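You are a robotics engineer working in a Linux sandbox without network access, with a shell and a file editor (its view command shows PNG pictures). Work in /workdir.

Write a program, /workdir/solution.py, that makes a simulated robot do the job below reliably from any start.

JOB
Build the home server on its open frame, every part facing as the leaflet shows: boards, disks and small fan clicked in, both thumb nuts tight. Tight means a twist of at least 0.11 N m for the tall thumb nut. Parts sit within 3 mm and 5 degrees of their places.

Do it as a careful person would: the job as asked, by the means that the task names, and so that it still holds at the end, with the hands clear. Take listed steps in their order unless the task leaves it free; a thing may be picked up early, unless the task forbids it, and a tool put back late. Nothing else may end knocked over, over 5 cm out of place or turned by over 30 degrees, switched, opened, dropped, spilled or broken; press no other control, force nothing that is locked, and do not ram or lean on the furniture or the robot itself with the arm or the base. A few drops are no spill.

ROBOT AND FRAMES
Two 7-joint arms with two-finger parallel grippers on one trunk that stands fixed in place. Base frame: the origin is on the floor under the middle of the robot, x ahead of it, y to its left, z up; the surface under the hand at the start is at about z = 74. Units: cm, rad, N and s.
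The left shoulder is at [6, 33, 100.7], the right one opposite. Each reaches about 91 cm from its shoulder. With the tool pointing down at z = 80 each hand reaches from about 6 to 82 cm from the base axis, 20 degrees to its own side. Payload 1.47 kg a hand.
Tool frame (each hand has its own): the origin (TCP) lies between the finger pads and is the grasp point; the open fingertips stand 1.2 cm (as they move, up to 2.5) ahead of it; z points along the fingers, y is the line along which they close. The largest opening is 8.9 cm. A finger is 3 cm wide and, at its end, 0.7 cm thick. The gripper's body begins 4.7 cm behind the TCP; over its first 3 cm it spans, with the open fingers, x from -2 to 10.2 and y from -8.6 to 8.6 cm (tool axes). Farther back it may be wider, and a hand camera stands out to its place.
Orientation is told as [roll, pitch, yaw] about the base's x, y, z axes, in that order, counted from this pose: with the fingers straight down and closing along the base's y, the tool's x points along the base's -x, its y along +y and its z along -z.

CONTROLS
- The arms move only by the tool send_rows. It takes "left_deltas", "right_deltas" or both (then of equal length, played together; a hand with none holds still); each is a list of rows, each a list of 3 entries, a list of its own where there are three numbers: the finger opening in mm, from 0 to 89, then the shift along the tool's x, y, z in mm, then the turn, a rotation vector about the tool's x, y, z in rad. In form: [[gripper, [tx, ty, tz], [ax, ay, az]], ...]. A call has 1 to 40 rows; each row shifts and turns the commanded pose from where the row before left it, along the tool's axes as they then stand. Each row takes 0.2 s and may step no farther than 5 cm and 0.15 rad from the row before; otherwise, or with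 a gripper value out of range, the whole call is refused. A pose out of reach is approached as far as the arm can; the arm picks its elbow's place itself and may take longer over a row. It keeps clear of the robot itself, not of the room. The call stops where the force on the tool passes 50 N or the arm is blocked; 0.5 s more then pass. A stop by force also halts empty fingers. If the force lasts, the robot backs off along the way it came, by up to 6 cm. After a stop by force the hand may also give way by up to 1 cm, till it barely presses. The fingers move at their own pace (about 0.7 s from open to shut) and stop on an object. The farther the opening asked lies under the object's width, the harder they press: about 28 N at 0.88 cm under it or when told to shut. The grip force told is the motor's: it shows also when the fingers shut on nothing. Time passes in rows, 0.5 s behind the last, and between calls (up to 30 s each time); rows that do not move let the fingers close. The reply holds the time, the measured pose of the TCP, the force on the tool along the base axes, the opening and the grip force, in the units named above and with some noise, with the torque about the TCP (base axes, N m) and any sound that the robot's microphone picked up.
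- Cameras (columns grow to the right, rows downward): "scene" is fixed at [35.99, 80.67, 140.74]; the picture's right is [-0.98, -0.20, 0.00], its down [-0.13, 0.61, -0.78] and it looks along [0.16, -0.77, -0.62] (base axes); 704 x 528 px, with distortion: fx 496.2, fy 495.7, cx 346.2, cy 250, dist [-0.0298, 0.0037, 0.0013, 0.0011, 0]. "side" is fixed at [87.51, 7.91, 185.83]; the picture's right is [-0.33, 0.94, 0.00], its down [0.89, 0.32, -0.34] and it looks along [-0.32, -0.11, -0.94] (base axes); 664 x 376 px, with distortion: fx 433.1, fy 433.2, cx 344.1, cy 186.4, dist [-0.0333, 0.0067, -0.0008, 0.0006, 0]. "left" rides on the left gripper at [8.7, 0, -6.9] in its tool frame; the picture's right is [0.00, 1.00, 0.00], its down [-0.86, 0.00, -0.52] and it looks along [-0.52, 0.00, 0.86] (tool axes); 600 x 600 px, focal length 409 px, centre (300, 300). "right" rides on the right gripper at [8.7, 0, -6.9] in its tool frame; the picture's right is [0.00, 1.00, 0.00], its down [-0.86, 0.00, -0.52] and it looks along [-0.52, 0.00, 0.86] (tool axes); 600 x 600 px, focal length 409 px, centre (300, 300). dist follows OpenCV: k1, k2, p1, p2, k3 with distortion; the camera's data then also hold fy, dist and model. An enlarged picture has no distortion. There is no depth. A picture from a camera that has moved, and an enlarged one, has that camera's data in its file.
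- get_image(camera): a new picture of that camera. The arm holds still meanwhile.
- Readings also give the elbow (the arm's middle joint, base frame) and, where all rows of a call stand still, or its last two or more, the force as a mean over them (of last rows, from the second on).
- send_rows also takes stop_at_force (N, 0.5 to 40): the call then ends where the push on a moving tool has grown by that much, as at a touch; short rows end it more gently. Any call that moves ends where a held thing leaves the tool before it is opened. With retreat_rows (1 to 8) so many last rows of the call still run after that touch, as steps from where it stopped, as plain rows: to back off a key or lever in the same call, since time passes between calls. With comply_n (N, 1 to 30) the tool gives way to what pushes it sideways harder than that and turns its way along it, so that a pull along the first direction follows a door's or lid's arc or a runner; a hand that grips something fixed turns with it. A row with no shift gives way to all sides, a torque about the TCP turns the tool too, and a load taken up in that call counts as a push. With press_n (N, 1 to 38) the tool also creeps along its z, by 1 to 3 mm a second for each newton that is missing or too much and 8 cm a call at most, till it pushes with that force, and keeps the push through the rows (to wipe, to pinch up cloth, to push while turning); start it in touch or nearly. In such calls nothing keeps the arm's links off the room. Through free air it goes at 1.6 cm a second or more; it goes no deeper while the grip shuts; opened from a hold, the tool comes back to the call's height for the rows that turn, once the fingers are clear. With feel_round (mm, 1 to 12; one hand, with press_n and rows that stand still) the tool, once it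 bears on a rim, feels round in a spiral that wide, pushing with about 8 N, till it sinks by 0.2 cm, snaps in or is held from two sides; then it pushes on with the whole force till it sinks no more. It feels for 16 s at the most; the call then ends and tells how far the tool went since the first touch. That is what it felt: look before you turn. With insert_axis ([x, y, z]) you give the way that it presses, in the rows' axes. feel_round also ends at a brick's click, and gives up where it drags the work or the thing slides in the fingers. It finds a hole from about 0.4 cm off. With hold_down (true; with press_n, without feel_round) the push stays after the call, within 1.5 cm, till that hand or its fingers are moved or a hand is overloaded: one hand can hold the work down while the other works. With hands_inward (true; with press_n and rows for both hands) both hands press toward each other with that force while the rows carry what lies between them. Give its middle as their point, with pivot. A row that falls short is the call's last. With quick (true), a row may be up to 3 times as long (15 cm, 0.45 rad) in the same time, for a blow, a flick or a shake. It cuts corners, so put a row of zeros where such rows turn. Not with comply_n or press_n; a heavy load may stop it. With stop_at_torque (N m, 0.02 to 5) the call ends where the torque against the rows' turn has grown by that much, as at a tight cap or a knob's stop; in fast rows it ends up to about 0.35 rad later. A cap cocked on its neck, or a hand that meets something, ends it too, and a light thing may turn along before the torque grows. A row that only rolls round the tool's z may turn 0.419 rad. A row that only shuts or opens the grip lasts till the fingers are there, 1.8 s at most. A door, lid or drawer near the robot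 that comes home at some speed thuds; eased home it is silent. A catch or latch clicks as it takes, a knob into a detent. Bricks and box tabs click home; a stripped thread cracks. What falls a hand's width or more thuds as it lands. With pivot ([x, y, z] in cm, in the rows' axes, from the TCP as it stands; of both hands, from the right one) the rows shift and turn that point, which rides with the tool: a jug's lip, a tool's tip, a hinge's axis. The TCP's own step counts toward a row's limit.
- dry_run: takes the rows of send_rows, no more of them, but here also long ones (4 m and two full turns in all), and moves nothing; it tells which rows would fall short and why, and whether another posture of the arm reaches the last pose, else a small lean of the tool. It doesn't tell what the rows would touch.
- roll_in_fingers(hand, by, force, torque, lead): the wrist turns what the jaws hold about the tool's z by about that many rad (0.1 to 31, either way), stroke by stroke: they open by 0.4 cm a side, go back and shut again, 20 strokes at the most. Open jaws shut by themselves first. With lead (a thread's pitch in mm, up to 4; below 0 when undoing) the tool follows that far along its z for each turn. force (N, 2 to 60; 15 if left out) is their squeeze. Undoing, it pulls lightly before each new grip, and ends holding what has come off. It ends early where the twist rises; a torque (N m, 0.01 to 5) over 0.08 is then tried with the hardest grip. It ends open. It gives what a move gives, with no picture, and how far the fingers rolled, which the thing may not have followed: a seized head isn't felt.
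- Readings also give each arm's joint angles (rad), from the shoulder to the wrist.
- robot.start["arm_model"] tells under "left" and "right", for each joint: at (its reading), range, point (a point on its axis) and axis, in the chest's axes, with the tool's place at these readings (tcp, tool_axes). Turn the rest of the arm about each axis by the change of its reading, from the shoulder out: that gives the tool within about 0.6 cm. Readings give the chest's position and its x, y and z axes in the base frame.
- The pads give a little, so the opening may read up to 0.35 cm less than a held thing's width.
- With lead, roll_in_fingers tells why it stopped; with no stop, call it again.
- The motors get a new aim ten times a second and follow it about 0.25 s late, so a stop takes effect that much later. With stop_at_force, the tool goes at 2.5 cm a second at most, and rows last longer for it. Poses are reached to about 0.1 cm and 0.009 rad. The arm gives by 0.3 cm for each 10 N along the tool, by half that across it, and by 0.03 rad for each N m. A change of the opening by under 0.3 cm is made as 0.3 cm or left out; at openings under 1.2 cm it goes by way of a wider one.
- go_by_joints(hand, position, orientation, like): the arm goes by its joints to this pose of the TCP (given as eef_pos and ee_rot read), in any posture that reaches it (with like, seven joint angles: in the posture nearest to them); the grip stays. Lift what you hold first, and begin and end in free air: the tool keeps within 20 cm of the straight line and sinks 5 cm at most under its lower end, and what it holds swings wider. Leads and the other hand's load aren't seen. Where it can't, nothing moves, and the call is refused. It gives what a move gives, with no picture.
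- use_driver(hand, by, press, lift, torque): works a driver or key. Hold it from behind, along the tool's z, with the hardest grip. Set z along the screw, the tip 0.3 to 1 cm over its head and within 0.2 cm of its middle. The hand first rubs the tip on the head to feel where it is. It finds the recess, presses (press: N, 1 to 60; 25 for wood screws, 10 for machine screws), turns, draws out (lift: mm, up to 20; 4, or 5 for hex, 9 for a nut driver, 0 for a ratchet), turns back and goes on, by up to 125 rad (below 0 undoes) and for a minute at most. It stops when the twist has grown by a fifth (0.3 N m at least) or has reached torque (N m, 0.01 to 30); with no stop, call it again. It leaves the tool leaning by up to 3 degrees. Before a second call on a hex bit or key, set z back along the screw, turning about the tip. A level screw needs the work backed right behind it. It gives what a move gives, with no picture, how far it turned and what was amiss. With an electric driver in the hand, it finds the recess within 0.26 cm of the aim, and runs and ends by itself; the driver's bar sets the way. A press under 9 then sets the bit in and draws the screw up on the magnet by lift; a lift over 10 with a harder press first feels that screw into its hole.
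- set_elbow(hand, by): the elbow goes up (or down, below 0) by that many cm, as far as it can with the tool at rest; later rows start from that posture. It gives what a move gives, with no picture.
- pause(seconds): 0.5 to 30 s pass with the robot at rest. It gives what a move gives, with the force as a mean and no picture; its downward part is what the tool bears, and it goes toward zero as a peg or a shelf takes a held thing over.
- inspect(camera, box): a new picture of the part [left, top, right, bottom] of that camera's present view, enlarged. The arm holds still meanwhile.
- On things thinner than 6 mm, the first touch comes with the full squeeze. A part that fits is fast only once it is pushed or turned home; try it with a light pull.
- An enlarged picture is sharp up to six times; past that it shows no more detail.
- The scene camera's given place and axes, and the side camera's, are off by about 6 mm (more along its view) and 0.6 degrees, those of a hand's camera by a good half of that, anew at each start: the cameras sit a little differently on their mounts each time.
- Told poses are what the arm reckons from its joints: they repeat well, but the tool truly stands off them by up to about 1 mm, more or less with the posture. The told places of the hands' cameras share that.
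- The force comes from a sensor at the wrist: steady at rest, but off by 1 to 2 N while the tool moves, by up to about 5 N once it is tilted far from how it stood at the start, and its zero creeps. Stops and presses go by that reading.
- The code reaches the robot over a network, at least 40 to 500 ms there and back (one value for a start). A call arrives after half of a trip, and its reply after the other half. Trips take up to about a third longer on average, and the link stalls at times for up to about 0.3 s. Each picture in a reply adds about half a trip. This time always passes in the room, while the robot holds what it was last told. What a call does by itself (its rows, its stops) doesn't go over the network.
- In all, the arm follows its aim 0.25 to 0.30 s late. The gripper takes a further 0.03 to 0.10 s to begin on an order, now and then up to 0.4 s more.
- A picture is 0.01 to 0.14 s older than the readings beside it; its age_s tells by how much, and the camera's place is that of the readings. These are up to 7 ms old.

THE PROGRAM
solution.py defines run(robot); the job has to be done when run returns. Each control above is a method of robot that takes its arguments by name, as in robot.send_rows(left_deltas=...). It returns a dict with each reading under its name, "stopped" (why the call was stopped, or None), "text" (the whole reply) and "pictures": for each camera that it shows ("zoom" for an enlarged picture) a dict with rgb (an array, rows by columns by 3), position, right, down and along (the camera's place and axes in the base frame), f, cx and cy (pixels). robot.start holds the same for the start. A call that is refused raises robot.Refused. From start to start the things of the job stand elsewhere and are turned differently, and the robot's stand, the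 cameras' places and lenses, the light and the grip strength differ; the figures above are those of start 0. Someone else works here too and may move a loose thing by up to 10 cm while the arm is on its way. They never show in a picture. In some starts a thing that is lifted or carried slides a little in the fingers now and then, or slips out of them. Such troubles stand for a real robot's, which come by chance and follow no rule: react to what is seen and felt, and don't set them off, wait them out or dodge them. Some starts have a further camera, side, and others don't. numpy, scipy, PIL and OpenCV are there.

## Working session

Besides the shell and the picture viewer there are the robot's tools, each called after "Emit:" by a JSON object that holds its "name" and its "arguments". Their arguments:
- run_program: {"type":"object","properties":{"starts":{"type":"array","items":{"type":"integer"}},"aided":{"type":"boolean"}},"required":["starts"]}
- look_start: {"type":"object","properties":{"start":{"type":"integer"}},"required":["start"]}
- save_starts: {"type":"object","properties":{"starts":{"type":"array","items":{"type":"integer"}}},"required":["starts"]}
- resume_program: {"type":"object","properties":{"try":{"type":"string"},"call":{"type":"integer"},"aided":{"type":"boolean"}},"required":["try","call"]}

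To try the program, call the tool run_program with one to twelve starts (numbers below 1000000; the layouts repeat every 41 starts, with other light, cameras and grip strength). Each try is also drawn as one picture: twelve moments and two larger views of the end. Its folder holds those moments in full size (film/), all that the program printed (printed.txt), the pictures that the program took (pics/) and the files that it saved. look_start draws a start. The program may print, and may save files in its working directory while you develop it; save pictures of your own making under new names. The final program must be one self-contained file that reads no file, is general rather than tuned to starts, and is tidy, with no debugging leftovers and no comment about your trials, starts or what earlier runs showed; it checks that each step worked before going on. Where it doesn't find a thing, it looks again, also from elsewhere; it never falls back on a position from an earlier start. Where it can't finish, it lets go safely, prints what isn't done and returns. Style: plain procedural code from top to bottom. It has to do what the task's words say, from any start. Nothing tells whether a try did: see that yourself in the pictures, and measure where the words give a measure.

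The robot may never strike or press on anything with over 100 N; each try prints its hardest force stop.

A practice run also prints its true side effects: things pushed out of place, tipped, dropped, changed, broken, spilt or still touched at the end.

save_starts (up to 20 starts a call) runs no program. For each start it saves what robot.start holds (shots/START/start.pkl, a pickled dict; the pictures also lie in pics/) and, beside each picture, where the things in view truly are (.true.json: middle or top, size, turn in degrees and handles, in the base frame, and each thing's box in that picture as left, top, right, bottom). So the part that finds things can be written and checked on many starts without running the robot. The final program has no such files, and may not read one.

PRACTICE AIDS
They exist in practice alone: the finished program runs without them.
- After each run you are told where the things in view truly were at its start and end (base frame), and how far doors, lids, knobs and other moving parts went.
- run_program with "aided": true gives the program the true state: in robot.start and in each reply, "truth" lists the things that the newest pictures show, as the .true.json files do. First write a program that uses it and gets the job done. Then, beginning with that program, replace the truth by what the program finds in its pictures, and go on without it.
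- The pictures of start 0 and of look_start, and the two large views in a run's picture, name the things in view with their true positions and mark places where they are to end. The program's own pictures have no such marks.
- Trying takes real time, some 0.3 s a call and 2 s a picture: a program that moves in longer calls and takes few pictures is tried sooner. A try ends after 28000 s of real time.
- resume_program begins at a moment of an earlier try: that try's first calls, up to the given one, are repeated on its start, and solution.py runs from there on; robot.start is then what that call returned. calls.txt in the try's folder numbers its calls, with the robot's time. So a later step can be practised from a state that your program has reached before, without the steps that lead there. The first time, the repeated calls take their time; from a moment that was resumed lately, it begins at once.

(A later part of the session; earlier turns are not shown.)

```bash
cd /workdir && grep -h " see " runs/0{17,18,19,20,22}_*/log.txt | python3 -c "
import sys,re,numpy as np,collections
d=collections.defaultdict(list)
for l in sys.stdin:
    m=re.match(r'\d+ \d+ see ([a-z ]+?) ([\d.]+) (\d+) (\d).*moved \((\S+) (\S+)',l)
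    d[m.group(1)].append((float(m.group(2)),np.hypot(float(m.group(5)),float(m.group(6)))))
for k,v in d.items():
    v=sorted(v); print(k,len(v),' '.join('%.2f/%.1f'%x for x in v[:9]))
"; sed -n 72,86p runs/022_start40/log.txt | sed 's/array//g' | cut -c1-110; sed -n 156,166p runs/022_start40/log.txt | cut -c1-110; grep -h "force.*passed\|50 N" runs/022_start40/calls.log | cut -c1-200
```

```text
board 63 0.84/0.1 0.84/0.1 0.86/0.0 0.86/0.1 0.88/0.0 0.88/0.1 0.88/0.1 0.88/0.1 0.89/0.0
processor 63 0.40/0.6 0.48/0.5 0.55/1.5 0.88/0.1 0.89/0.0 0.90/0.1 0.90/0.1 0.91/0.0 0.91/0.0
memory 138 0.53/0.6 0.66/0.2 0.66/0.7 0.67/0.1 0.68/0.1 0.71/0.1 0.71/0.1 0.73/0.1 0.73/0.3
cooler 69 0.11/0.4 0.15/0.2 0.24/0.4 0.47/1.2 0.50/0.2 0.58/0.2 0.58/0.2 0.64/0.2 0.75/0.0
nut 242 0.23/0.2 0.47/1.5 0.62/0.0 0.72/0.0 0.74/0.1 0.75/0.1 0.76/0.0 0.77/0.1 0.78/0.2
frame 8 0.81/0.1 0.82/0.1 0.83/0.1 0.84/0.0 0.85/0.1 0.86/0.1 0.87/0.1 0.90/0.1
small fan 51 0.87/0.0 0.98/0.0 0.98/0.1 0.98/0.1 0.99/0.0 0.99/0.1 1.00/0.0 1.00/0.0 1.00/0.0
card 127 0.25/0.4 0.30/0.1 0.80/0.1 0.80/0.2 0.80/0.3 0.81/0.3 0.81/0.4 0.83/0.1 0.83/0.1
disk 132 0.73/0.1 0.77/0.4 0.78/0.1 0.79/0.1 0.79/0.3 0.81/0.1 0.83/0.1 0.85/0.2 0.88/0.2
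power supply 55 0.62/0.0 0.67/0.1 0.69/0.1 0.70/0.1 0.71/0.1 0.71/0.1 0.75/0.1 0.81/0.0 0.81/0.1
large fan 138 0.28/0.2 0.31/0.2 0.35/0.9 0.64/0.2 0.65/0.3 0.68/0.1 0.68/0.2 0.73/0.0 0.73/0.1
145 288 side 0.8 769 (0.05 0.00 -0.02 | -0.0 0.0 0.0)
145 288 in hand memory 50 (0.00 0.00 -0.00 | 0.1 0.0 -0.1) 0.67
145 288    two 0.84 0.96 137 (-0.02 -0.02 -0.07 | 0.4 -0.1 -0.1)
145 288    two 0.84 0.96 137 (-0.02 -0.02 -0.07 | 0.4 -0.1 -0.1)
146 293 touch (0.01 -0.04 0.22 | -0.0 0.2 0.0) [-0.1  0.7  0.6] 0
147 294 pushed (0.04 -0.04 0.21 | 0.1 -0.3 0.1) [-3.  -1.1  8.6] 0
155 308 tip (0.01 0.14 0.16 | 0.2 0.3 0.1) [-0.2  0.5  1. ] [ 0.26  0.   -0.97]
156 309 pressed [-0.07 -0.14 -0.01] [0.  0.3 5.7] 0
157 311 pressed [-0.08 -0.12 -0.02] [-0.1 -0.1  9.7] 0
158 312 pressed [-0.04 -0.01 -0.04] [ 0.2  0.3 13.1] 0
159 314 pressed [-0.08 -0.03 -0.05] [ 0.5  0.8 17.3] 0
160 316 pressed [-0.08  0.   -0.06] [ 0.5  1.  20.9] 0
161 317 pressed [-0.06  0.06 -0.1 ] [ 1.3  1.8 24.6] 0
162 319 pressed [-0.07  0.08 -0.11] [ 1.1  2.  28.2] 0
164 323 TROUBLE memory the memory did not click
317 642 touch (0.02 -0.03 0.30 | -0.1 0.1 -0.2) [0.2 0.8 0.8] 0
318 644 pushed (0.01 -0.04 0.29 | -0.2 -0.0 -0.2) [-2.7 -1.   8.8] 0
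326 657 tip (0.03 -0.02 0.18 | 0.1 -0.4 -0.1) [0.2 0.8 0.9] [ 0.26  0.   -0.97]
327 659 pressed [-0.04 -0.02  0.  ] [0.3 0.9 4.3] 0
328 661 pressed [-0.06 -0.04 -0.03] [0.6 0.9 8.8] 0
329 662 pressed [-0.03 -0.04 -0.04] [ 0.4  0.8 12.7] 0
330 664 pressed [-0.09 -0.03 -0.04] [ 1.   0.5 17.4] 0
331 665 pressed [-0.05 -0.06 -0.05] [ 0.5  0.6 21.3] 0
332 667 pressed [-0.06  0.06 -0.06] [ 1.9  1.5 25.3] 0
333 669 pressed [-0.07 -0.07 -0.17] [ 0.7  0.1 29.2] 1
335 673 CHECKPOINT
163 320.4 send_rows right {'right_deltas': 4} [70.34, 0.14, 82.06] [-1.0, 0.5, 2.2] [-0.1, 0.02, -0.06] 0.0 stopped in row 4 (right hand): the force on the tool passed its limit at 50 N (the readings 
164 322.9 send_rows right {'right_deltas': 8} [69.18, -0.12, 88.78] [-0.2, 0.6, 0.2] [-0.09, -0.05, -0.04] 0.0 None | right joints allow a turn about the tool's z of: [6.109, -0.698] / stops so far: 1
165 328.9 go_by_joints right {'position': [25.1, -33.71, 115.25], 'orientation': [0.0, -0.54, 0.87]} [25.06, -33.67, 115.27] [0.2, 0.8, 0.2] [-0.12, 0.0, -0.06] 0.0 None | stops so far: 1, the hardest
166 330.8 send_rows right {'right_deltas': 1} [25.1, -33.69, 115.25] [0.1, 0.9, 0.2] [-0.13, -0.01, -0.07] 8.9 None | right joints allow a turn about the tool's z of: [2.443, -6.283] / stops so far: 1
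167 333.9 go_by_joints left {'position': [46.39, 25.98, 109.76], 'orientation': [0.0, 0.37, 3.14]} [46.46, 25.93, 109.74] [0.1, 0.5, 0.2] [-0.07, 0.04, -0.03] 8.9 None | stops so far: 1, the hardest a
168 335.2 pause right {'seconds': 0.5} [25.1, -33.69, 115.26] [0.2, 1.0, 0.2] [-0.14, 0.0, -0.07] 8.9 None | stops so far: 1, the hardest at 50 N
170 337.9 go_by_joints left {'position': [66.74, 9.98, 111.73], 'orientation': [0.0, 0.37, 3.14]} [66.78, 9.98, 111.68] [0.4, 0.6, -0.1] [-0.08, 0.05, -0.03] 8.9 None | stops so far: 1, the hardest at
171 339.2 pause right {'seconds': 0.5} [25.1, -33.68, 115.26] [0.3, 0.9, 0.1] [-0.12, 0.0, -0.06] 8.9 None | stops so far: 1, the hardest at 50 N
173 341.5 go_by_joints left {'position': [77.46, 36.43, 110.74], 'orientation': [0.0, 0.51, 2.97]} [77.52, 36.41, 110.78] [0.1, 0.8, -0.3] [-0.1, 0.01, -0.06] 8.9 None | stops so far: 1, the hardest a
174 342.7 pause right {'seconds': 0.5} [25.06, -33.69, 115.23] [0.2, 0.9, 0.1] [-0.13, -0.01, -0.07] 8.9 None | stops so far: 1, the hardest at 50 N
176 345.0 go_by_joints left {'position': [64.75, 41.93, 110.33], 'orientation': [0.0, 0.16, 2.27]} [64.77, 41.95, 110.31] [0.0, 0.1, 0.4] [-0.01, 0.01, 0.0] 8.9 None | stops so far: 1, the hardest at 
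177 346.2 pause right {'seconds': 0.5} [25.07, -33.68, 115.23] [0.1, 0.7, 0.3] [-0.11, -0.01, -0.06] 8.9 None | stops so far: 1, the hardest at 50 N
179 349.4 go_by_joints left {'position': [40.78, 37.26, 113.04], 'orientation': [0.0, -0.02, 0.7]} [40.76, 37.24, 113.05] [0.1, 0.5, -0.4] [-0.07, 0.01, 0.0] 8.9 None | stops so far: 1, the hardest at
180 350.7 pause right {'seconds': 0.5} [25.07, -33.68, 115.23] [0.1, 0.7, 0.2] [-0.11, 0.0, -0.05] 8.9 None | stops so far: 1, the hardest at 50 N
182 354.1 send_rows left {'left_deltas': 10} [41.92, 9.99, 112.64] [0.1, 0.4, -0.5] [-0.06, 0.02, 0.01] 8.9 None | left joints allow a turn about the tool's z of: [0.349, -5.76] / stops so far: 1, the
183 355.4 pause right {'seconds': 0.5} [25.07, -33.68, 115.23] [0.1, 0.8, 0.2] [-0.11, -0.01, -0.07] 8.9 None | stops so far: 1, the hardest at 50 N
185 362.0 go_by_joints left {'position': [25.99, 34.62, 114.67], 'orientation': [0.0, -0.49, -0.75]} [26.04, 34.59, 114.68] [0.2, 0.3, 0.0] [-0.02, 0.04, -0.03] 8.9 None | stops so far: 1, the hardest
186 365.0 go_by_joints right {'position': [46.42, -25.97, 109.77], 'orientation': [0.0, 0.37, -3.14]} [46.43, -25.9, 109.79] [-0.2, 0.6, 0.1] [-0.09, -0.05, -0.07] 8.9 None | stops so far: 1, the hard
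187 366.3 pause right {'seconds': 0.5} [46.41, -25.94, 109.81] [-0.1, 0.5, 0.0] [-0.08, -0.05, -0.06] 8.9 None | stops so far: 1, the hardest at 50 N
189 369.7 go_by_joints right {'position': [66.77, -9.97, 111.74], 'orientation': [0.0, 0.37, -3.14]} [66.72, -10.08, 111.79] [0.2, 0.6, 0.1] [-0.09, 0.0, -0.05] 8.9 None | stops so far: 1, the hardest
190 370.9 pause right {'seconds': 0.5} [66.73, -10.07, 111.79] [0.1, 0.5, 0.1] [-0.08, -0.01, -0.05] 8.9 None | stops so far: 1, the hardest at 50 N
192 373.2 go_by_joints right {'position': [77.48, -36.41, 110.76], 'orientation': [0.0, 0.51, -2.97]} [77.42, -36.59, 110.76] [0.3, 0.3, 0.0] [-0.07, 0.01, -0.07] 8.9 None | stops so far: 1, the harde
193 374.5 pause right {'seconds': 0.5} [77.49, -36.51, 110.8] [0.2, 0.5, 0.1] [-0.06, -0.01, -0.07] 8.9 None | stops so far: 1, the hardest at 50 N
195 377.6 go_by_joints right {'position': [64.76, -41.9, 110.34], 'orientation': [0.0, 0.16, -2.27]} [64.82, -41.91, 110.32] [-0.4, 0.4, -0.1] [-0.06, -0.09, -0.03] 8.9 None | stops so far: 1, the har
196 378.9 pause right {'seconds': 0.5} [64.77, -41.86, 110.32] [-0.4, 0.5, -0.1] [-0.07, -0.1, -0.03] 8.9 None | stops so far: 1, the hardest at 50 N
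198 382.0 go_by_joints right {'position': [40.75, -37.24, 113.05], 'orientation': [0.0, -0.02, -0.7]} [40.74, -37.23, 112.97] [-0.7, 0.5, 0.0] [-0.07, -0.13, -0.01] 8.9 None | stops so far: 1, the har
199 383.3 pause right {'seconds': 0.5} [40.78, -37.23, 112.99] [-0.6, 0.4, 0.2] [-0.06, -0.11, -0.01] 8.9 None | stops so far: 1, the hardest at 50 N
201 386.5 send_rows right {'right_deltas': 10} [41.77, -10.02, 112.54] [-0.6, 0.4, 0.0] [-0.07, -0.11, -0.01] 8.9 None | right joints allow a turn about the tool's z of: [5.76, -0.349] / stops so far:
202 387.7 pause right {'seconds': 0.5} [41.73, -10.0, 112.55] [-0.7, 0.4, 0.2] [-0.06, -0.13, -0.01] 8.9 None | stops so far: 1, the hardest at 50 N
204 391.4 send_rows right {'right_deltas': 7} [49.62, -3.92, 94.84] [-0.7, 0.5, -0.2] [-0.09, -0.12, -0.01] 8.9 None | right joints allow a turn about the tool's z of: [5.061, -1.047] / stops so far: 
205 392.6 pause right {'seconds': 0.5} [49.63, -3.89, 94.85] [-0.7, 0.4, -0.1] [-0.06, -0.12, -0.01] 8.9 None | stops so far: 1, the hardest at 50 N
207 395.6 go_by_joints right {'position': [59.2, -1.19, 94.76], 'orientation': [0.0, -0.01, -2.09]} [59.24, -1.23, 94.83] [-0.7, 0.4, 0.0] [-0.06, -0.13, -0.01] 8.9 None | stops so far: 1, the hardest
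208 396.9 pause right {'seconds': 0.5} [59.22, -1.23, 94.84] [-0.7, 0.4, 0.0] [-0.07, -0.13, -0.01] 8.9 None | stops so far: 1, the hardest at 50 N
210 400.7 go_by_joints right {'position': [61.8, -10.75, 94.76], 'orientation': [0.0, -0.01, 2.62]} [61.75, -10.81, 94.79] [-0.5, 0.7, 0.0] [-0.11, -0.1, 0.0] 8.9 None | stops so far: 1, the hardest a
211 402.0 pause right {'seconds': 0.5} [61.76, -10.81, 94.8] [-0.6, 0.7, -0.1] [-0.11, -0.12, 0.0] 8.9 None | stops so far: 1, the hardest at 50 N
213 405.2 go_by_joints right {'position': [52.24, -13.35, 94.76], 'orientation': [0.0, -0.01, 1.05]} [52.25, -13.4, 94.76] [-0.6, 0.5, -0.1] [-0.08, -0.12, -0.01] 8.9 None | stops so far: 1, the harde
214 406.5 pause right {'seconds': 0.5} [52.27, -13.39, 94.76] [-0.6, 0.6, -0.1] [-0.09, -0.11, -0.01] 8.9 None | stops so far: 1, the hardest at 50 N
216 438.8 go_by_joints right {'position': [25.1, -33.71, 115.25], 'orientation': [0.0, -0.54, 0.87]} [25.07, -33.71, 115.24] [-0.1, 0.9, 0.1] [-0.12, -0.03, -0.07] 8.9 None | stops so far: 1, the hard
217 442.7 go_by_joints left {'position': [68.32, 1.37, 87.48], 'orientation': [0.14, 0.26, -3.1]} [68.34, 1.44, 87.42] [0.5, 0.5, -0.2] [-0.06, 0.08, -0.03] 8.9 None | stops so far: 1, the hardest at 
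219 445.6 send_rows left {'left_deltas': 1} [68.35, 1.42, 87.45] [0.5, 0.5, -0.1] [-0.07, 0.08, -0.03] 1.57 None | left joints allow a turn about the tool's z of: [4.014, -2.967] / stops so far: 1, th
220 450.1 send_rows left {'left_deltas': 18, 'stop_at_force': 6} [69.33, 0.47, 80.6] [0.3, 0.7, 0.2] [-0.1, 0.07, -0.04] 1.57 None | left joints allow a turn about the tool's z of: [4.014, -2.967] / s
221 451.1 send_rows left {'left_deltas': 1, 'stop_at_force': 8} [69.4, 0.41, 80.75] [0.0, 0.3, 0.0] [-0.05, 0.03, -0.02] 1.57 None | left joints allow a turn about the tool's z of: [4.014, -2.967] / s
222 452.1 send_rows left {'left_deltas': 1, 'stop_at_force': 8} [69.42, 0.5, 80.69] [0.3, 0.7, 0.0] [-0.09, 0.06, -0.04] 1.57 None | left joints allow a turn about the tool's z of: [4.014, -2.967] / s
223 453.3 send_rows left {'left_deltas': 1} [69.41, 0.51, 80.69] [0.1, 0.4, 0.1] [-0.09, 0.06, -0.01] 0.7 None | left joints allow a turn about the tool's z of: [4.014, -2.967] / stops so far: 1, the 
225 456.8 send_rows left {'left_deltas': 11} [69.33, 0.54, 87.72] [0.1, 1.0, -0.6] [-0.14, 0.02, -0.04] 0.67 None | left joints allow a turn about the tool's z of: [4.014, -2.967] / stops so far: 1, t
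226 458.0 send_rows left {'left_deltas': 2} [69.55, -0.13, 84.23] [0.3, 0.4, -0.9] [-0.06, 0.03, -0.02] 0.67 None | left joints allow a turn about the tool's z of: [4.014, -2.793] / stops so far: 1, t
229 461.2 send_rows left {'left_deltas': 5, 'stop_at_force': 6} [69.4, -0.09, 81.79] [0.3, 0.6, 0.0] [-0.1, 0.06, -0.02] 0.67 None | left joints allow a turn about the tool's z of: [4.014, -2.793] / s
232 463.7 send_rows left {'left_deltas': 1, 'stop_at_force': 8} [69.41, -0.08, 81.79] [0.2, 0.5, -0.7] [-0.08, 0.02, -0.02] 0.67 None | left joints allow a turn about the tool's z of: [4.014, -2.793] 
233 464.9 send_rows left {'left_deltas': 1, 'stop_at_force': 8} [69.43, -0.16, 81.64] [0.4, 0.5, -0.9] [-0.08, 0.06, -0.02] 0.67 None | left joints allow a turn about the tool's z of: [4.014, -2.793] 
234 467.5 send_rows left {'left_deltas': 14, 'stop_at_force': 5} [69.46, -0.16, 80.85] [0.1, 0.5, -0.2] [-0.07, 0.03, -0.01] 0.67 stopped in row 9 (left hand): the force on the tool changed by as much
235 469.1 send_rows left {'left_deltas': 4, 'press_n': 10, 'insert_axis': [-0.26, 0.0, 0.97], 'comply_n': 2} [69.44, -0.19, 80.83] [-2.7, 2.7, 8.8] [0.0, 0.17, 0.02] 0.67 None | left joints allow a tu
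236 470.8 send_rows left {'left_deltas': 1} [69.42, -0.18, 80.84] [0.2, 0.6, -0.2] [-0.08, 0.03, -0.01] 1.66 None | left joints allow a turn about the tool's z of: [4.014, -2.793] / stops so far: 1, t
237 473.5 send_rows left {'left_deltas': 9} [68.31, -0.1, 86.91] [0.5, 0.2, -0.2] [-0.02, 0.07, 0.0] 1.66 None | left joints allow a turn about the tool's z of: [4.014, -2.793] / stops so far: 1, the 
238 474.8 send_rows left {'left_deltas': 1} [68.29, -0.16, 86.82] [-0.2, 0.7, 0.2] [-0.1, -0.01, -0.03] 0.0 None | left joints allow a turn about the tool's z of: [4.014, -2.793] / stops so far: 1, th
239 476.0 send_rows left {'left_deltas': 2} [70.46, -0.09, 84.47] [0.2, 0.4, -0.1] [-0.07, 0.04, -0.03] 0.0 None | left joints allow a turn about the tool's z of: [4.014, -2.793] / stops so far: 1, th
240 477.6 send_rows left {'left_deltas': 4, 'stop_at_force': 5} [70.44, -0.08, 82.94] [0.4, 0.7, -0.3] [-0.11, 0.06, -0.03] 0.0 None | left joints allow a turn about the tool's z of: [4.014, -2.793] /
241 480.4 send_rows left {'left_deltas': 10, 'stop_at_force': 4} [70.6, -0.09, 82.16] [0.0, 0.9, 0.8] [-0.13, 0.02, -0.04] 0.0 stopped in row 10 (left hand): the force on the tool changed by as much a
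242 482.1 send_rows left {'left_deltas': 4} [70.47, -0.03, 82.13] [0.9, 0.1, 5.6] [-0.12, 0.07, -0.02] 0.0 None | left joints allow a turn about the tool's z of: [4.014, -2.793] / stops so far: 1, the
243 483.7 send_rows left {'left_deltas': 4} [70.52, -0.07, 82.12] [0.1, 0.3, 9.2] [-0.08, 0.08, -0.02] 0.0 None | left joints allow a turn about the tool's z of: [4.014, -2.793] / stops so far: 1, the
244 485.3 send_rows left {'left_deltas': 4} [70.53, -0.06, 82.14] [0.8, -0.2, 14.0] [-0.05, 0.2, -0.01] 0.0 None | left joints allow a turn about the tool's z of: [4.014, -2.793] / stops so far: 1, th
245 486.9 send_rows left {'left_deltas': 4} [70.5, -0.08, 82.13] [1.5, -0.3, 17.9] [-0.09, 0.22, -0.01] 0.0 None | left joints allow a turn about the tool's z of: [4.014, -2.793] / stops so far: 1, th
246 488.5 send_rows left {'left_deltas': 4} [70.49, -0.12, 82.12] [0.8, -0.3, 21.4] [-0.1, 0.24, -0.02] 0.0 None | left joints allow a turn about the tool's z of: [4.014, -2.793] / stops so far: 1, th
247 490.1 send_rows left {'left_deltas': 4} [70.52, -0.21, 82.09] [-1.1, -1.2, 26.3] [-0.12, 0.26, 0.0] 0.0 None | left joints allow a turn about the tool's z of: [4.014, -2.793] / stops so far: 1, th
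248 491.8 send_rows left {'left_deltas': 4} [70.5, -0.18, 82.08] [-0.2, -1.3, 29.7] [-0.1, 0.3, 0.01] 0.0 None | left joints allow a turn about the tool's z of: [4.014, -2.793] / stops so far: 1, the 
249 493.9 send_rows left {'left_deltas': 4} [70.48, -0.23, 82.04] [-0.9, 0.5, 2.5] [-0.03, 0.07, -0.02] 0.0 stopped in row 4 (left hand): the arm was blocked; the commanded pose is now the measured on
250 496.3 send_rows left {'left_deltas': 8} [69.3, -0.04, 88.71] [0.5, 0.4, -0.1] [-0.06, 0.09, -0.02] 0.0 None | left joints allow a turn about the tool's z of: [4.014, -2.793] / stops so far: 2, the
251 498.7 go_by_joints left {'position': [46.21, 26.91, 109.76], 'orientation': [0.0, 0.37, -2.74]} [46.18, 26.95, 109.75] [0.4, 0.5, -0.4] [-0.06, 0.06, -0.02] 0.0 None | stops so far: 2, the hardest
< truncated lines 105-590 >
...014.9 go_by_joints right {'position': [55.0, -43.6, 88.87], 'orientation': [0.0, -0.0, -2.93]} [55.0, -43.66, 88.78] [-1.0, 0.5, 0.8] [-0.08, -0.17, -0.04] 0.0 None | stops so far: 2, the hardest
875 2016.6 send_rows right {'right_deltas': 1} [55.03, -43.61, 88.78] [-0.8, 0.6, 1.0] [-0.09, -0.16, -0.03] 1.6 None | right joints allow a turn about the tool's z of: [3.491, -2.618] / stops so far:
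876 2021.0 send_rows right {'right_deltas': 18, 'stop_at_force': 6} [54.91, -43.6, 81.89] [-0.9, 0.5, 1.0] [-0.08, -0.18, -0.03] 1.6 None | right joints allow a turn about the tool's z of: [4.189, -2.
877 2022.2 send_rows right {'right_deltas': 1} [54.91, -43.61, 81.92] [-0.9, 0.5, 1.2] [-0.09, -0.19, -0.03] 0.67 None | right joints allow a turn about the tool's z of: [4.189, -2.793] / stops so far
879 2025.8 send_rows right {'right_deltas': 11} [54.89, -43.62, 88.94] [-0.9, 0.6, 0.4] [-0.1, -0.17, -0.03] 0.67 None | right joints allow a turn about the tool's z of: [3.491, -2.618] / stops so far
880 2026.9 send_rows right {'right_deltas': 1} [54.81, -43.61, 91.77] [-1.0, 0.6, 0.2] [-0.1, -0.2, -0.04] 0.67 None | right joints allow a turn about the tool's z of: [3.491, -2.618] / stops so far: 
881 2030.6 go_by_joints right {'position': [63.39, -8.44, 91.83], 'orientation': [0.0, -0.0, -0.05]} [63.36, -8.45, 91.77] [-0.8, 0.5, 0.4] [-0.09, -0.17, -0.04] 0.67 None | stops so far: 2, the harde
882 2031.8 send_rows right {'right_deltas': 2} [63.41, -8.38, 87.33] [-0.9, 0.4, 0.5] [-0.07, -0.18, -0.02] 0.67 None | right joints allow a turn about the tool's z of: [6.283, -0.524] / stops so far:
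885 2035.7 send_rows right {'right_deltas': 5, 'stop_at_force': 6} [63.48, -8.53, 84.84] [-1.0, 0.5, 0.4] [-0.08, -0.19, -0.03] 0.67 None | right joints allow a turn about the tool's z of: [6.283, -0.
888 2038.7 send_rows right {'right_deltas': 1, 'stop_at_force': 8} [63.44, -8.43, 84.86] [-0.9, 0.6, 0.3] [-0.1, -0.16, -0.03] 0.67 None | right joints allow a turn about the tool's z of: [6.283, -0.5
889 2044.7 send_rows right {'right_deltas': 28, 'stop_at_force': 5} [63.48, -8.45, 82.25] [-1.2, 0.3, 1.3] [-0.09, -0.18, -0.03] 0.67 stopped in row 26 (right hand): the force on the tool changed by a
890 2046.3 send_rows right {'right_deltas': 4, 'press_n': 10, 'insert_axis': [0.0, -0.0, 1.0], 'comply_n': 2} [63.43, -8.47, 82.13] [-4.4, -1.0, 8.7] [-0.17, -0.07, -0.1] 0.67 None | right joints allo
891 2048.0 send_rows right {'right_deltas': 1} [63.43, -8.47, 82.13] [-1.2, 0.6, 1.0] [-0.1, -0.21, -0.03] 1.73 None | right joints allow a turn about the tool's z of: [6.283, -0.698] / stops so far: 
892 2050.4 send_rows right {'right_deltas': 8} [63.33, -8.5, 88.56] [-1.2, 0.6, 0.6] [-0.1, -0.2, -0.03] 1.73 None | right joints allow a turn about the tool's z of: [6.283, -0.524] / stops so far: 2,
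893 2055.2 go_by_joints right {'position': [74.46, -23.48, 88.34], 'orientation': [-0.0, 0.26, -3.0]} [74.46, -23.53, 88.27] [-0.7, 0.7, 1.0] [-0.11, -0.11, -0.07] 1.73 None | stops so far: 2, the har
895 2057.0 send_rows right {'right_deltas': 1} [74.44, -23.48, 88.28] [-0.7, 0.8, 1.0] [-0.12, -0.1, -0.08] 4.93 None | right joints allow a turn about the tool's z of: [3.491, -3.491] / stops so far:
896 2061.5 send_rows right {'right_deltas': 18, 'stop_at_force': 6} [75.55, -23.31, 81.37] [-0.7, 0.8, 1.0] [-0.13, -0.11, -0.08] 4.93 None | right joints allow a turn about the tool's z of: [3.491, -
897 2062.5 send_rows right {'right_deltas': 1, 'stop_at_force': 8} [75.54, -23.29, 81.5] [-0.7, 0.7, 1.1] [-0.12, -0.1, -0.08] 4.93 None | right joints allow a turn about the tool's z of: [3.491, -3.4
898 2063.5 send_rows right {'right_deltas': 1, 'stop_at_force': 8} [75.49, -23.46, 81.51] [-0.7, 0.7, 0.9] [-0.12, -0.1, -0.08] 4.93 None | right joints allow a turn about the tool's z of: [3.491, -3.
899 2064.7 send_rows right {'right_deltas': 1} [75.49, -23.42, 81.5] [-1.6, 1.5, 1.5] [-0.17, -0.07, -0.07] 4.03 None | right joints allow a turn about the tool's z of: [3.491, -3.491] / stops so far:
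901 2068.3 send_rows right {'right_deltas': 11} [75.42, -23.45, 88.42] [-0.6, 0.8, -5.6] [-0.12, -0.09, -0.06] 4.03 None | right joints allow a turn about the tool's z of: [3.491, -3.491] / stops so f
902 2069.7 send_rows right {'right_deltas': 2} [75.42, -23.5, 92.13] [-0.5, 0.8, -5.3] [-0.12, -0.1, -0.09] 4.03 None | right joints allow a turn about the tool's z of: [3.316, -3.316] / stops so far:
903 2071.7 go_by_joints right {'position': [66.51, -20.74, 98.29], 'orientation': [0.06, 0.08, -2.01]} [66.5, -20.71, 98.21] [-0.8, 0.7, -5.0] [-0.08, -0.14, -0.05] 4.03 None | stops so far: 2, the ha
904 2073.8 go_by_joints right {'position': [62.53, -17.6, 98.47], 'orientation': [-0.06, 0.07, -1.03]} [62.53, -17.6, 98.44] [-1.1, 0.5, -4.9] [-0.05, -0.21, -0.03] 4.03 None | stops so far: 2, the ha
905 2075.9 go_by_joints right {'position': [63.24, -13.42, 92.0], 'orientation': [0.0, 0.26, -0.04]} [63.28, -13.38, 91.95] [-1.8, 0.3, -5.0] [-0.06, -0.27, -0.02] 4.03 None | stops so far: 2, the har
906 2077.1 send_rows right {'right_deltas': 2} [63.18, -13.47, 86.89] [-1.3, 0.5, -4.6] [-0.08, -0.26, 0.0] 4.03 None | right joints allow a turn about the tool's z of: [6.283, -0.349] / stops so far:
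909 2081.1 send_rows right {'right_deltas': 6, 'stop_at_force': 6} [63.36, -13.38, 84.35] [-1.2, 0.5, -5.2] [-0.08, -0.24, -0.01] 4.03 None | right joints allow a turn about the tool's z of: [6.283, -
912 2084.0 send_rows right {'right_deltas': 1, 'stop_at_force': 8} [63.19, -13.37, 84.35] [-1.3, 0.5, -5.1] [-0.07, -0.25, -0.01] 4.03 None | right joints allow a turn about the tool's z of: [6.283, -
913 2087.2 send_rows right {'right_deltas': 23, 'stop_at_force': 5} [63.22, -13.41, 83.39] [-1.2, 0.6, -5.0] [-0.11, -0.25, 0.0] 4.03 stopped in row 12 (right hand): the force on the tool changed by a
914 2088.8 send_rows right {'right_deltas': 4, 'press_n': 10, 'insert_axis': [-0.25, -0.0, 0.97], 'comply_n': 2} [63.11, -13.41, 83.15] [-1.0, 0.8, -3.1] [-0.12, -0.28, -0.01] 4.03 None | right joints
915 2090.6 send_rows right {'right_deltas': 4, 'press_n': 10, 'insert_axis': [-0.24, -0.0, 0.97], 'comply_n': 2} [63.18, -13.46, 82.27] [-0.7, -0.7, 5.7] [-0.14, 0.04, 0.05] 4.03 None | right joints a
916 2092.3 send_rows right {'right_deltas': 4, 'press_n': 10, 'insert_axis': [-0.26, -0.0, 0.97], 'comply_n': 2} [63.15, -13.46, 82.27] [-1.7, -0.4, 4.7] [0.02, -0.07, -0.1] 4.03 None | right joints a
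917 2094.3 send_rows right {'right_deltas': 1} [63.15, -13.46, 82.28] [-1.4, 0.6, 1.0] [-0.1, -0.27, 0.0] 4.99 None | right joints allow a turn about the tool's z of: [6.283, -0.349] / stops so far: 2
918 2096.7 send_rows right {'right_deltas': 8} [64.03, -13.49, 88.72] [-1.3, 0.5, 0.8] [-0.07, -0.24, 0.0] 4.99 None | right joints allow a turn about the tool's z of: [6.109, -0.349] / stops so far: 
920 2101.5 go_by_joints right {'position': [68.6, -17.57, 93.21], 'orientation': [0.12, 0.04, -1.02]} [68.59, -17.61, 93.18] [-0.9, 0.7, 1.0] [-0.13, -0.16, -0.06] 4.99 None | stops so far: 2, the har
921 2103.6 go_by_joints right {'position': [76.12, -22.14, 92.93], 'orientation': [0.34, 0.29, -1.95]} [76.13, -22.18, 92.92] [-0.4, 0.8, 0.9] [-0.14, -0.04, -0.12] 4.99 None | stops so far: 2, the ha
922 2105.6 go_by_joints right {'position': [84.74, -28.58, 87.45], 'orientation': [-0.0, 0.79, -3.02]} [84.73, -28.54, 87.42] [0.2, 1.5, 0.8] [-0.17, 0.05, -0.23] 4.99 None | stops so far: 2, the hard
924 2107.5 send_rows right {'right_deltas': 1} [84.73, -28.56, 87.4] [0.2, 1.3, 1.0] [-0.16, 0.06, -0.21] 8.9 None | right joints allow a turn about the tool's z of: [4.014, -3.665] / stops so far: 2,
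925 2112.1 send_rows right {'right_deltas': 19, 'stop_at_force': 6} [87.56, -28.21, 81.75] [0.3, 1.1, 1.1] [-0.14, 0.09, -0.19] 8.9 None | right joints allow a turn about the tool's z of: [3.84, -3.66
926 2113.1 send_rows right {'right_deltas': 1, 'stop_at_force': 8} [87.52, -28.22, 81.57] [0.3, 1.1, 1.0] [-0.14, 0.07, -0.19] 8.9 None | right joints allow a turn about the tool's z of: [3.84, -3.665
927 2114.3 send_rows right {'right_deltas': 1} [87.51, -28.21, 81.65] [0.4, 1.2, 1.6] [-0.09, 0.03, -0.22] 8.0 None | right joints allow a turn about the tool's z of: [3.84, -3.665] / stops so far: 2,
929 2117.9 send_rows right {'right_deltas': 11} [87.5, -28.22, 88.57] [0.2, 1.2, 0.1] [-0.15, 0.06, -0.2] 8.0 None | right joints allow a turn about the tool's z of: [3.84, -3.491] / stops so far: 2, 
930 2119.2 send_rows right {'right_deltas': 2} [87.53, -28.23, 92.22] [0.2, 1.1, -0.1] [-0.14, 0.04, -0.2] 8.0 None | right joints allow a turn about the tool's z of: [3.665, -3.491] / stops so far: 2
931 2120.8 go_by_joints right {'position': [81.92, -15.86, 99.06], 'orientation': [-0.04, 0.71, -3.08]} [81.93, -15.95, 98.99] [0.4, 1.2, 0.2] [-0.15, 0.08, -0.18] 8.0 None | stops so far: 2, the hard
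932 2122.2 go_by_joints right {'position': [78.81, -4.88, 99.05], 'orientation': [-0.04, 0.69, 3.11]} [78.83, -4.96, 98.99] [0.2, 1.1, 0.0] [-0.15, 0.03, -0.17] 8.0 None | stops so far: 2, the hardest
933 2123.7 go_by_joints right {'position': [75.99, 9.83, 92.17], 'orientation': [-0.0, 0.78, 3.1]} [76.03, 9.77, 92.15] [0.2, 1.4, -0.3] [-0.16, 0.03, -0.23] 8.0 None | stops so far: 2, the hardest at
934 2124.9 send_rows right {'right_deltas': 2} [75.92, 9.95, 88.09] [0.1, 1.4, 0.3] [-0.16, 0.07, -0.22] 8.0 None | right joints allow a turn about the tool's z of: [2.443, -4.363] / stops so far: 2, 
937 2128.8 send_rows right {'right_deltas': 6, 'stop_at_force': 6} [75.96, 9.8, 85.56] [0.4, 1.2, 0.2] [-0.15, 0.1, -0.21] 8.0 None | right joints allow a turn about the tool's z of: [2.443, -4.363] /
940 2131.6 send_rows right {'right_deltas': 1, 'stop_at_force': 8} [75.97, 9.79, 85.54] [0.3, 1.1, 0.2] [-0.12, 0.08, -0.19] 8.0 None | right joints allow a turn about the tool's z of: [2.443, -4.363]
941 2138.9 send_rows right {'right_deltas': 31, 'stop_at_force': 5} [76.03, 9.8, 82.44] [0.8, 1.0, 1.4] [-0.13, 0.06, -0.17] 8.0 stopped in row 31 (right hand): the force on the tool changed by as muc
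942 2140.5 send_rows right {'right_deltas': 4, 'press_n': 10, 'insert_axis': [-0.71, -0.0, 0.71], 'comply_n': 2} [76.02, 9.82, 82.44] [-1.5, -0.6, 8.9] [-0.09, 0.29, -0.13] 8.0 None | right joints all
943 2142.5 send_rows right {'right_deltas': 1} [76.01, 9.82, 82.43] [0.4, 1.1, 0.9] [-0.13, 0.08, -0.2] 8.9 None | right joints allow a turn about the tool's z of: [2.443, -4.363] / stops so far: 2, t
944 2145.2 send_rows right {'right_deltas': 8} [73.19, 9.89, 87.5] [0.3, 1.0, 0.9] [-0.11, 0.07, -0.19] 8.9 None | right joints allow a turn about the tool's z of: [2.443, -4.363] / stops so far: 2, t
946 2147.9 go_by_joints right {'position': [72.67, -15.85, 92.22], 'orientation': [-0.19, 0.35, 2.32]} [72.71, -15.89, 92.29] [-0.4, 0.8, 1.1] [-0.1, -0.05, -0.1] 8.9 None | stops so far: 2, the harde
947 2149.4 go_by_joints right {'position': [67.27, -28.95, 91.57], 'orientation': [-0.14, -0.09, 1.85]} [67.3, -28.89, 91.56] [-0.6, 0.7, 1.3] [-0.14, -0.08, -0.07] 8.9 None | stops so far: 2, the har
948 2150.8 go_by_joints right {'position': [66.86, -37.58, 88.82], 'orientation': [-0.0, -0.52, 1.38]} [66.92, -37.53, 88.86] [-0.6, 0.9, 1.4] [-0.24, -0.08, -0.1] 8.9 None | stops so far: 2, the hard
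950 2152.7 send_rows right {'right_deltas': 1} [66.88, -37.56, 88.81] [-0.5, 1.0, 1.3] [-0.24, -0.07, -0.09] 3.36 None | right joints allow a turn about the tool's z of: [1.92, -5.061] / stops so far:
951 2157.2 send_rows right {'right_deltas': 18, 'stop_at_force': 6} [67.23, -35.55, 82.38] [-0.6, 0.9, 1.3] [-0.22, -0.1, -0.1] 3.36 None | right joints allow a turn about the tool's z of: [1.92, -5.0
952 2158.3 send_rows right {'right_deltas': 1, 'stop_at_force': 8} [67.26, -35.61, 82.4] [-0.7, 0.9, 1.4] [-0.24, -0.1, -0.12] 3.36 None | right joints allow a turn about the tool's z of: [1.92, -5.06
953 2159.3 send_rows right {'right_deltas': 1, 'stop_at_force': 8} [67.23, -35.57, 82.26] [-0.6, 0.9, 1.3] [-0.23, -0.09, -0.09] 3.36 None | right joints allow a turn about the tool's z of: [1.92, -5.
954 2160.6 send_rows right {'right_deltas': 1} [67.24, -35.58, 82.28] [-0.6, 0.8, 1.2] [-0.19, -0.08, -0.09] 2.5 None | right joints allow a turn about the tool's z of: [1.92, -5.061] / stops so far: 
956 2164.2 send_rows right {'right_deltas': 11} [67.22, -35.59, 89.31] [-0.6, 0.9, 0.5] [-0.25, -0.08, -0.1] 2.5 None | right joints allow a turn about the tool's z of: [1.92, -5.061] / stops so far: 
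957 2165.5 send_rows right {'right_deltas': 2} [67.19, -35.66, 92.72] [-0.6, 0.9, 0.3] [-0.23, -0.08, -0.09] 2.5 None | right joints allow a turn about the tool's z of: [1.745, -5.061] / stops so far:
958 2167.7 go_by_joints right {'position': [75.41, -2.94, 92.78], 'orientation': [0.01, -0.52, 1.52]} [75.4, -2.91, 92.7] [-0.5, 0.8, 0.3] [-0.22, -0.09, -0.07] 2.5 None | stops so far: 2, the hardest
959 2169.0 send_rows right {'right_deltas': 2} [75.43, -3.02, 88.77] [-0.5, 0.6, 1.0] [-0.24, -0.09, -0.08] 2.5 None | right joints allow a turn about the tool's z of: [1.222, -5.061] / stops so far: 
962 2173.4 send_rows right {'right_deltas': 6, 'stop_at_force': 6} [75.37, -2.75, 86.17] [-0.4, 0.8, 0.6] [-0.25, -0.07, -0.07] 2.5 None | right joints allow a turn about the tool's z of: [1.396, -5.0
965 2176.6 send_rows right {'right_deltas': 1, 'stop_at_force': 8} [75.45, -2.86, 86.2] [-0.5, 0.7, 0.5] [-0.23, -0.08, -0.07] 2.5 None | right joints allow a turn about the tool's z of: [1.396, -5.06
966 2177.7 send_rows right {'right_deltas': 1, 'stop_at_force': 8} [75.31, -2.92, 86.11] [-0.5, 1.0, 0.4] [-0.25, -0.09, -0.09] 2.5 None | right joints allow a turn about the tool's z of: [1.396, -5.0
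967 2184.6 send_rows right {'right_deltas': 31, 'stop_at_force': 5} [75.35, -2.91, 83.1] [0.1, 1.5, 2.3] [-0.24, -0.11, -0.08] 2.5 stopped in row 31 (right hand): the force on the tool changed by as m
968 2186.2 send_rows right {'right_deltas': 4, 'press_n': 10, 'insert_axis': [0.5, -0.0, 0.87], 'comply_n': 2} [75.36, -2.9, 83.1] [-1.8, 0.8, 8.5] [-0.35, 0.1, -0.05] 2.5 None | right joints allow a 
969 2188.3 send_rows right {'right_deltas': 1} [75.35, -2.91, 83.08] [-0.6, 1.0, 1.5] [-0.24, -0.09, -0.08] 3.52 None | right joints allow a turn about the tool's z of: [1.396, -5.061] / stops so far:
970 2190.9 send_rows right {'right_deltas': 8} [75.23, -4.96, 88.88] [-0.6, 0.8, 1.4] [-0.22, -0.09, -0.08] 3.52 None | right joints allow a turn about the tool's z of: [1.396, -5.061] / stops so far:
972 2195.3 go_by_joints right {'position': [25.1, -33.71, 115.25], 'orientation': [0.0, -0.54, 0.87]} [25.04, -33.69, 115.21] [-0.2, 0.9, 1.2] [-0.19, 0.0, -0.11] 3.52 None | stops so far: 2, the hard
973 2196.7 send_rows right {'right_deltas': 1} [25.07, -33.69, 115.22] [-0.1, 0.9, 1.3] [-0.19, 0.01, -0.1] 8.9 None | right joints allow a turn about the tool's z of: [2.443, -6.283] / stops so far: 
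```

```bash
cd /workdir && awk '$1==163 || $1==249' runs/022_start40/calls.log | sed 's/.*stopped in/stopped in/' | cut -c1-520; python3 - <<'E'
import glob,re,numpy as np,collections
res=collections.defaultdict(list)
for r in sorted(glob.glob('/workdir/runs/01[789]_*')+glob.glob('/workdir/runs/02[02]_*')):
    cur=None;prev=0
    for l in open(r+'/log.txt'):
        m=re.match(r'(\d+) \d+ plan ([a-z ]+?) (?:inf|[\d.]+)',l)
        if m: cur=m.group(2)
        if ' tip ' in l: prev=0
        m=re.match(r'\d+ \d+ pressed \[.*?\] \[(.*?)\] (\d)',l)
        if m:
            f=float(m.group(1).split()[2])
            if m.group(2)!='0': res[cur].append((round(prev),round(f)))
            prev=f
        if 'did not click' in l: print(r[-14:],cur,'no click at',prev)
for k,v in res.items(): print(k,len(v),sorted(v)[-14:])
E
```

```text
stopped in row 4 (right hand): the force on the tool passed its limit at 50 N (the readings are from after the stop); the commanded pose is now the measured one
stopped in row 4 (left hand): the arm was blocked; the commanded pose is now the measured one
ns/017_start10 disk no click at 35.3
ns/017_start10 disk no click at 36.1
ns/017_start10 disk no click at 35.4
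ns/017_start10 disk no click at 36.2
ns/017_start10 disk no click at 35.0
ns/017_start10 disk no click at 35.5
ns/022_start40 memory no click at 28.2
ns/022_start40 memory no click at 29.7
board 52 [(23, 28), (23, 28), (23, 28), (24, 29), (24, 29), (24, 32), (25, 29), (25, 30), (25, 31), (26, 31), (27, 32), (27, 32), (27, 32), (27, 33)]
memory 100 [(35, 37), (35, 38), (35, 38), (35, 38), (36, 38), (37, 38), (37, 39), (37, 39), (37, 41), (38, 39), (38, 42), (39, 38), (41, 42), (41, 42)]
small fan 48 [(22, 26), (22, 27), (23, 28), (23, 28), (24, 30), (24, 30), (24, 30), (24, 31), (25, 29), (25, 31), (26, 32), (26, 32), (28, 31), (28, 32)]
card 47 [(28, 33), (28, 33), (28, 33), (28, 33), (28, 33), (28, 33), (29, 32), (29, 33), (29, 34), (29, 35), (29, 35), (29, 35), (30, 35), (30, 36)]
disk 57 [(12, 15), (12, 16), (12, 16), (12, 16), (12, 16), (12, 17), (12, 17), (12, 17), (13, 17), (13, 17), (13, 17), (13, 20), (14, 17), (14, 17)]
```

```bash
cd /workdir && python3 - <<'E'
import glob,re,numpy as np,collections
rows=[]
for r in sorted(glob.glob('/workdir/runs/01[789]_*')+glob.glob('/workdir/runs/02[02]_*')):
    C={}
    for l in open(r+'/calls.log'):
        m=re.match(r'(\d+) \S+ send_rows (\w+) \{.*?\} \[(.*?)\]',l)
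        if m: C[m.group(1)]=(m.group(2),np.array(m.group(3).split(','),float))
    cur=None;F=[]
    def flush():
        if F and max(F)>27: rows.append((round(rad),hand[0],cur,len(F),round(max(F)),click,lean,r[-11:]))
    for l in open(r+'/log.txt'):
        m=re.match(r'(\d+) \d+ plan ([a-z ]+?) (?:inf|[\d.]+)',l)
        if m: flush();F=[];cur=m.group(2)
        if ' tip ' in l:
            flush();F=[];hand,p=C[l.split()[0]];s=np.array([6,33 if hand=='left' else -33]);rad=np.linalg.norm(p[:2]-s)
            z=np.array(re.findall(r'\[(.*?)\]',l)[-1].split(),float);lean=round(float(z[:2]@(p[:2]-s)/rad),2)
        m=re.match(r'\d+ \d+ pressed \[.*?\] \[(.*?)\] (\d)',l)
        if m: F.append(float(m.group(1).split()[2]));click=m.group(2)
    flush()
rows.sort()
print(len(rows))
for x in rows[::-1][:26]: print(*x)
print('most steps');
for x in sorted(rows,key=lambda x:-x[3])[:8]: print(*x)
E
grep -l "arm was blocked" runs/0{17,18,19,20,22}_*/calls.log | wc -l
```

```text
144
79 r card 7 28 0 0.39 019_start22
74 r card 7 28 1 0.39 020_start55
73 l memory 7 30 0 0.23 022_start40
72 r memory 7 29 1 0.23 022_start40
72 r memory 7 28 0 0.23 022_start40
72 r card 7 32 1 0.2 019_start28
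71 r memory 8 35 1 0.24 022_start40
71 r card 7 30 1 0.15 017_start10
71 l disk 8 35 0 0.21 017_start10
70 r disk 8 36 0 0.23 017_start10
70 r disk 8 36 0 0.23 017_start10
70 r disk 8 36 0 0.23 017_start10
70 r disk 8 35 0 0.23 017_start10
70 r disk 8 35 0 0.23 017_start10
70 r card 7 31 1 0.08 020_start61
70 r card 7 31 1 0.08 017_start20
69 r memory 8 37 1 0.0 019_start22
69 l memory 9 39 1 0.0 017_start10
69 l board 6 27 1 0.0 017_start20
68 r memory 9 38 1 0.0 017_start16
68 r memory 8 36 1 0.0 017_start23
68 r memory 8 36 1 0.0 /018_start6
68 r memory 6 28 1 0.0 019_start19
68 r memory 6 28 1 0.0 018_start22
68 l memory 7 33 1 0.0 017_start10
67 r memory 10 42 1 0.0 020_start67
most steps
66 l memory 10 42 1 0.0 018_start14
67 r memory 10 42 1 0.0 020_start67
65 r memory 9 42 1 0.0 020_start50
66 r memory 9 39 1 0.0 017_start20
68 r memory 9 38 1 0.0 017_start16
69 l memory 9 39 1 0.0 017_start10
57 l memory 8 39 1 0.0 /017_start8
61 r memory 8 39 1 0.0 /018_start0
5
```

```bash
cd /workdir; ls src dev | head -100; wc -l src/*; cat dev/build.py
```

```text
dev:
aid.py
base.py
build.py
c1.py
cov.py
e1.py
e2.py
e3.py
ed.py
f1.py
fake.py
lib.py
load.py
mm.py
mont.py
p1.py
p2.py
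p3.py
p4.py
p5.py
p6.py
p7.py
p8.py
q1.py
q2.py
r1.py
refine.py
s1.py
spy.py
t1.py
t10.py
t11.py
t2.py
t20.py
t3.py
t4.py
t5.py
t6.py
t7.py
t8.py
t9.py
tab.py
tri.py
w1.py
w2.py
w3.py
w4.py
w5.py
w6.py
w7.py
x1.py
x2.py
x3.py

src:
10_geometry.py
20_models.py
30_fit.py
35_search.py
40_kinematics.py
45_clearance.py
50_motion.py
55_looking.py
60_grips.py
65_planning.py
70_seats.py
80_survey.py
85_handling.py
87_fitting.py
90_run.py
    77 src/10_geometry.py
   214 src/20_models.py
   155 src/30_fit.py
   194 src/35_search.py
    74 src/40_kinematics.py
    33 src/45_clearance.py
   202 src/50_motion.py
    85 src/55_looking.py
   138 src/60_grips.py
   180 src/65_planning.py
    40 src/70_seats.py
   204 src/80_survey.py
   163 src/85_handling.py
   239 src/87_fitting.py
   125 src/90_run.py
  2123 total
#!/usr/bin/env python3
# usage: build.py [tail files | checkpoint.pkl ...]  -> /workdir/solution.py ; no arguments: the final program
import glob,sys,base64,zlib
s=''.join(open(f).read() for f in sorted(glob.glob('/workdir/src/*.py')))
if len(sys.argv)==1: s=''.join(l for l in s.splitlines(True) if not l.rstrip().endswith('#D'))
else: s+='\n\n'+open('/workdir/dev/spy.py').read()
for f in sys.argv[1:]:
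    if f.endswith('.pkl'): s+='\nSAVED=%r\n'%base64.b64encode(zlib.compress(open(f,'rb').read()))
    elif f!='dev': s+='\n\n'+open(f).read()
open('/workdir/solution.py','w').write(s); compile(s,'solution.py','exec'); print(len(s.splitlines()),'lines')
```

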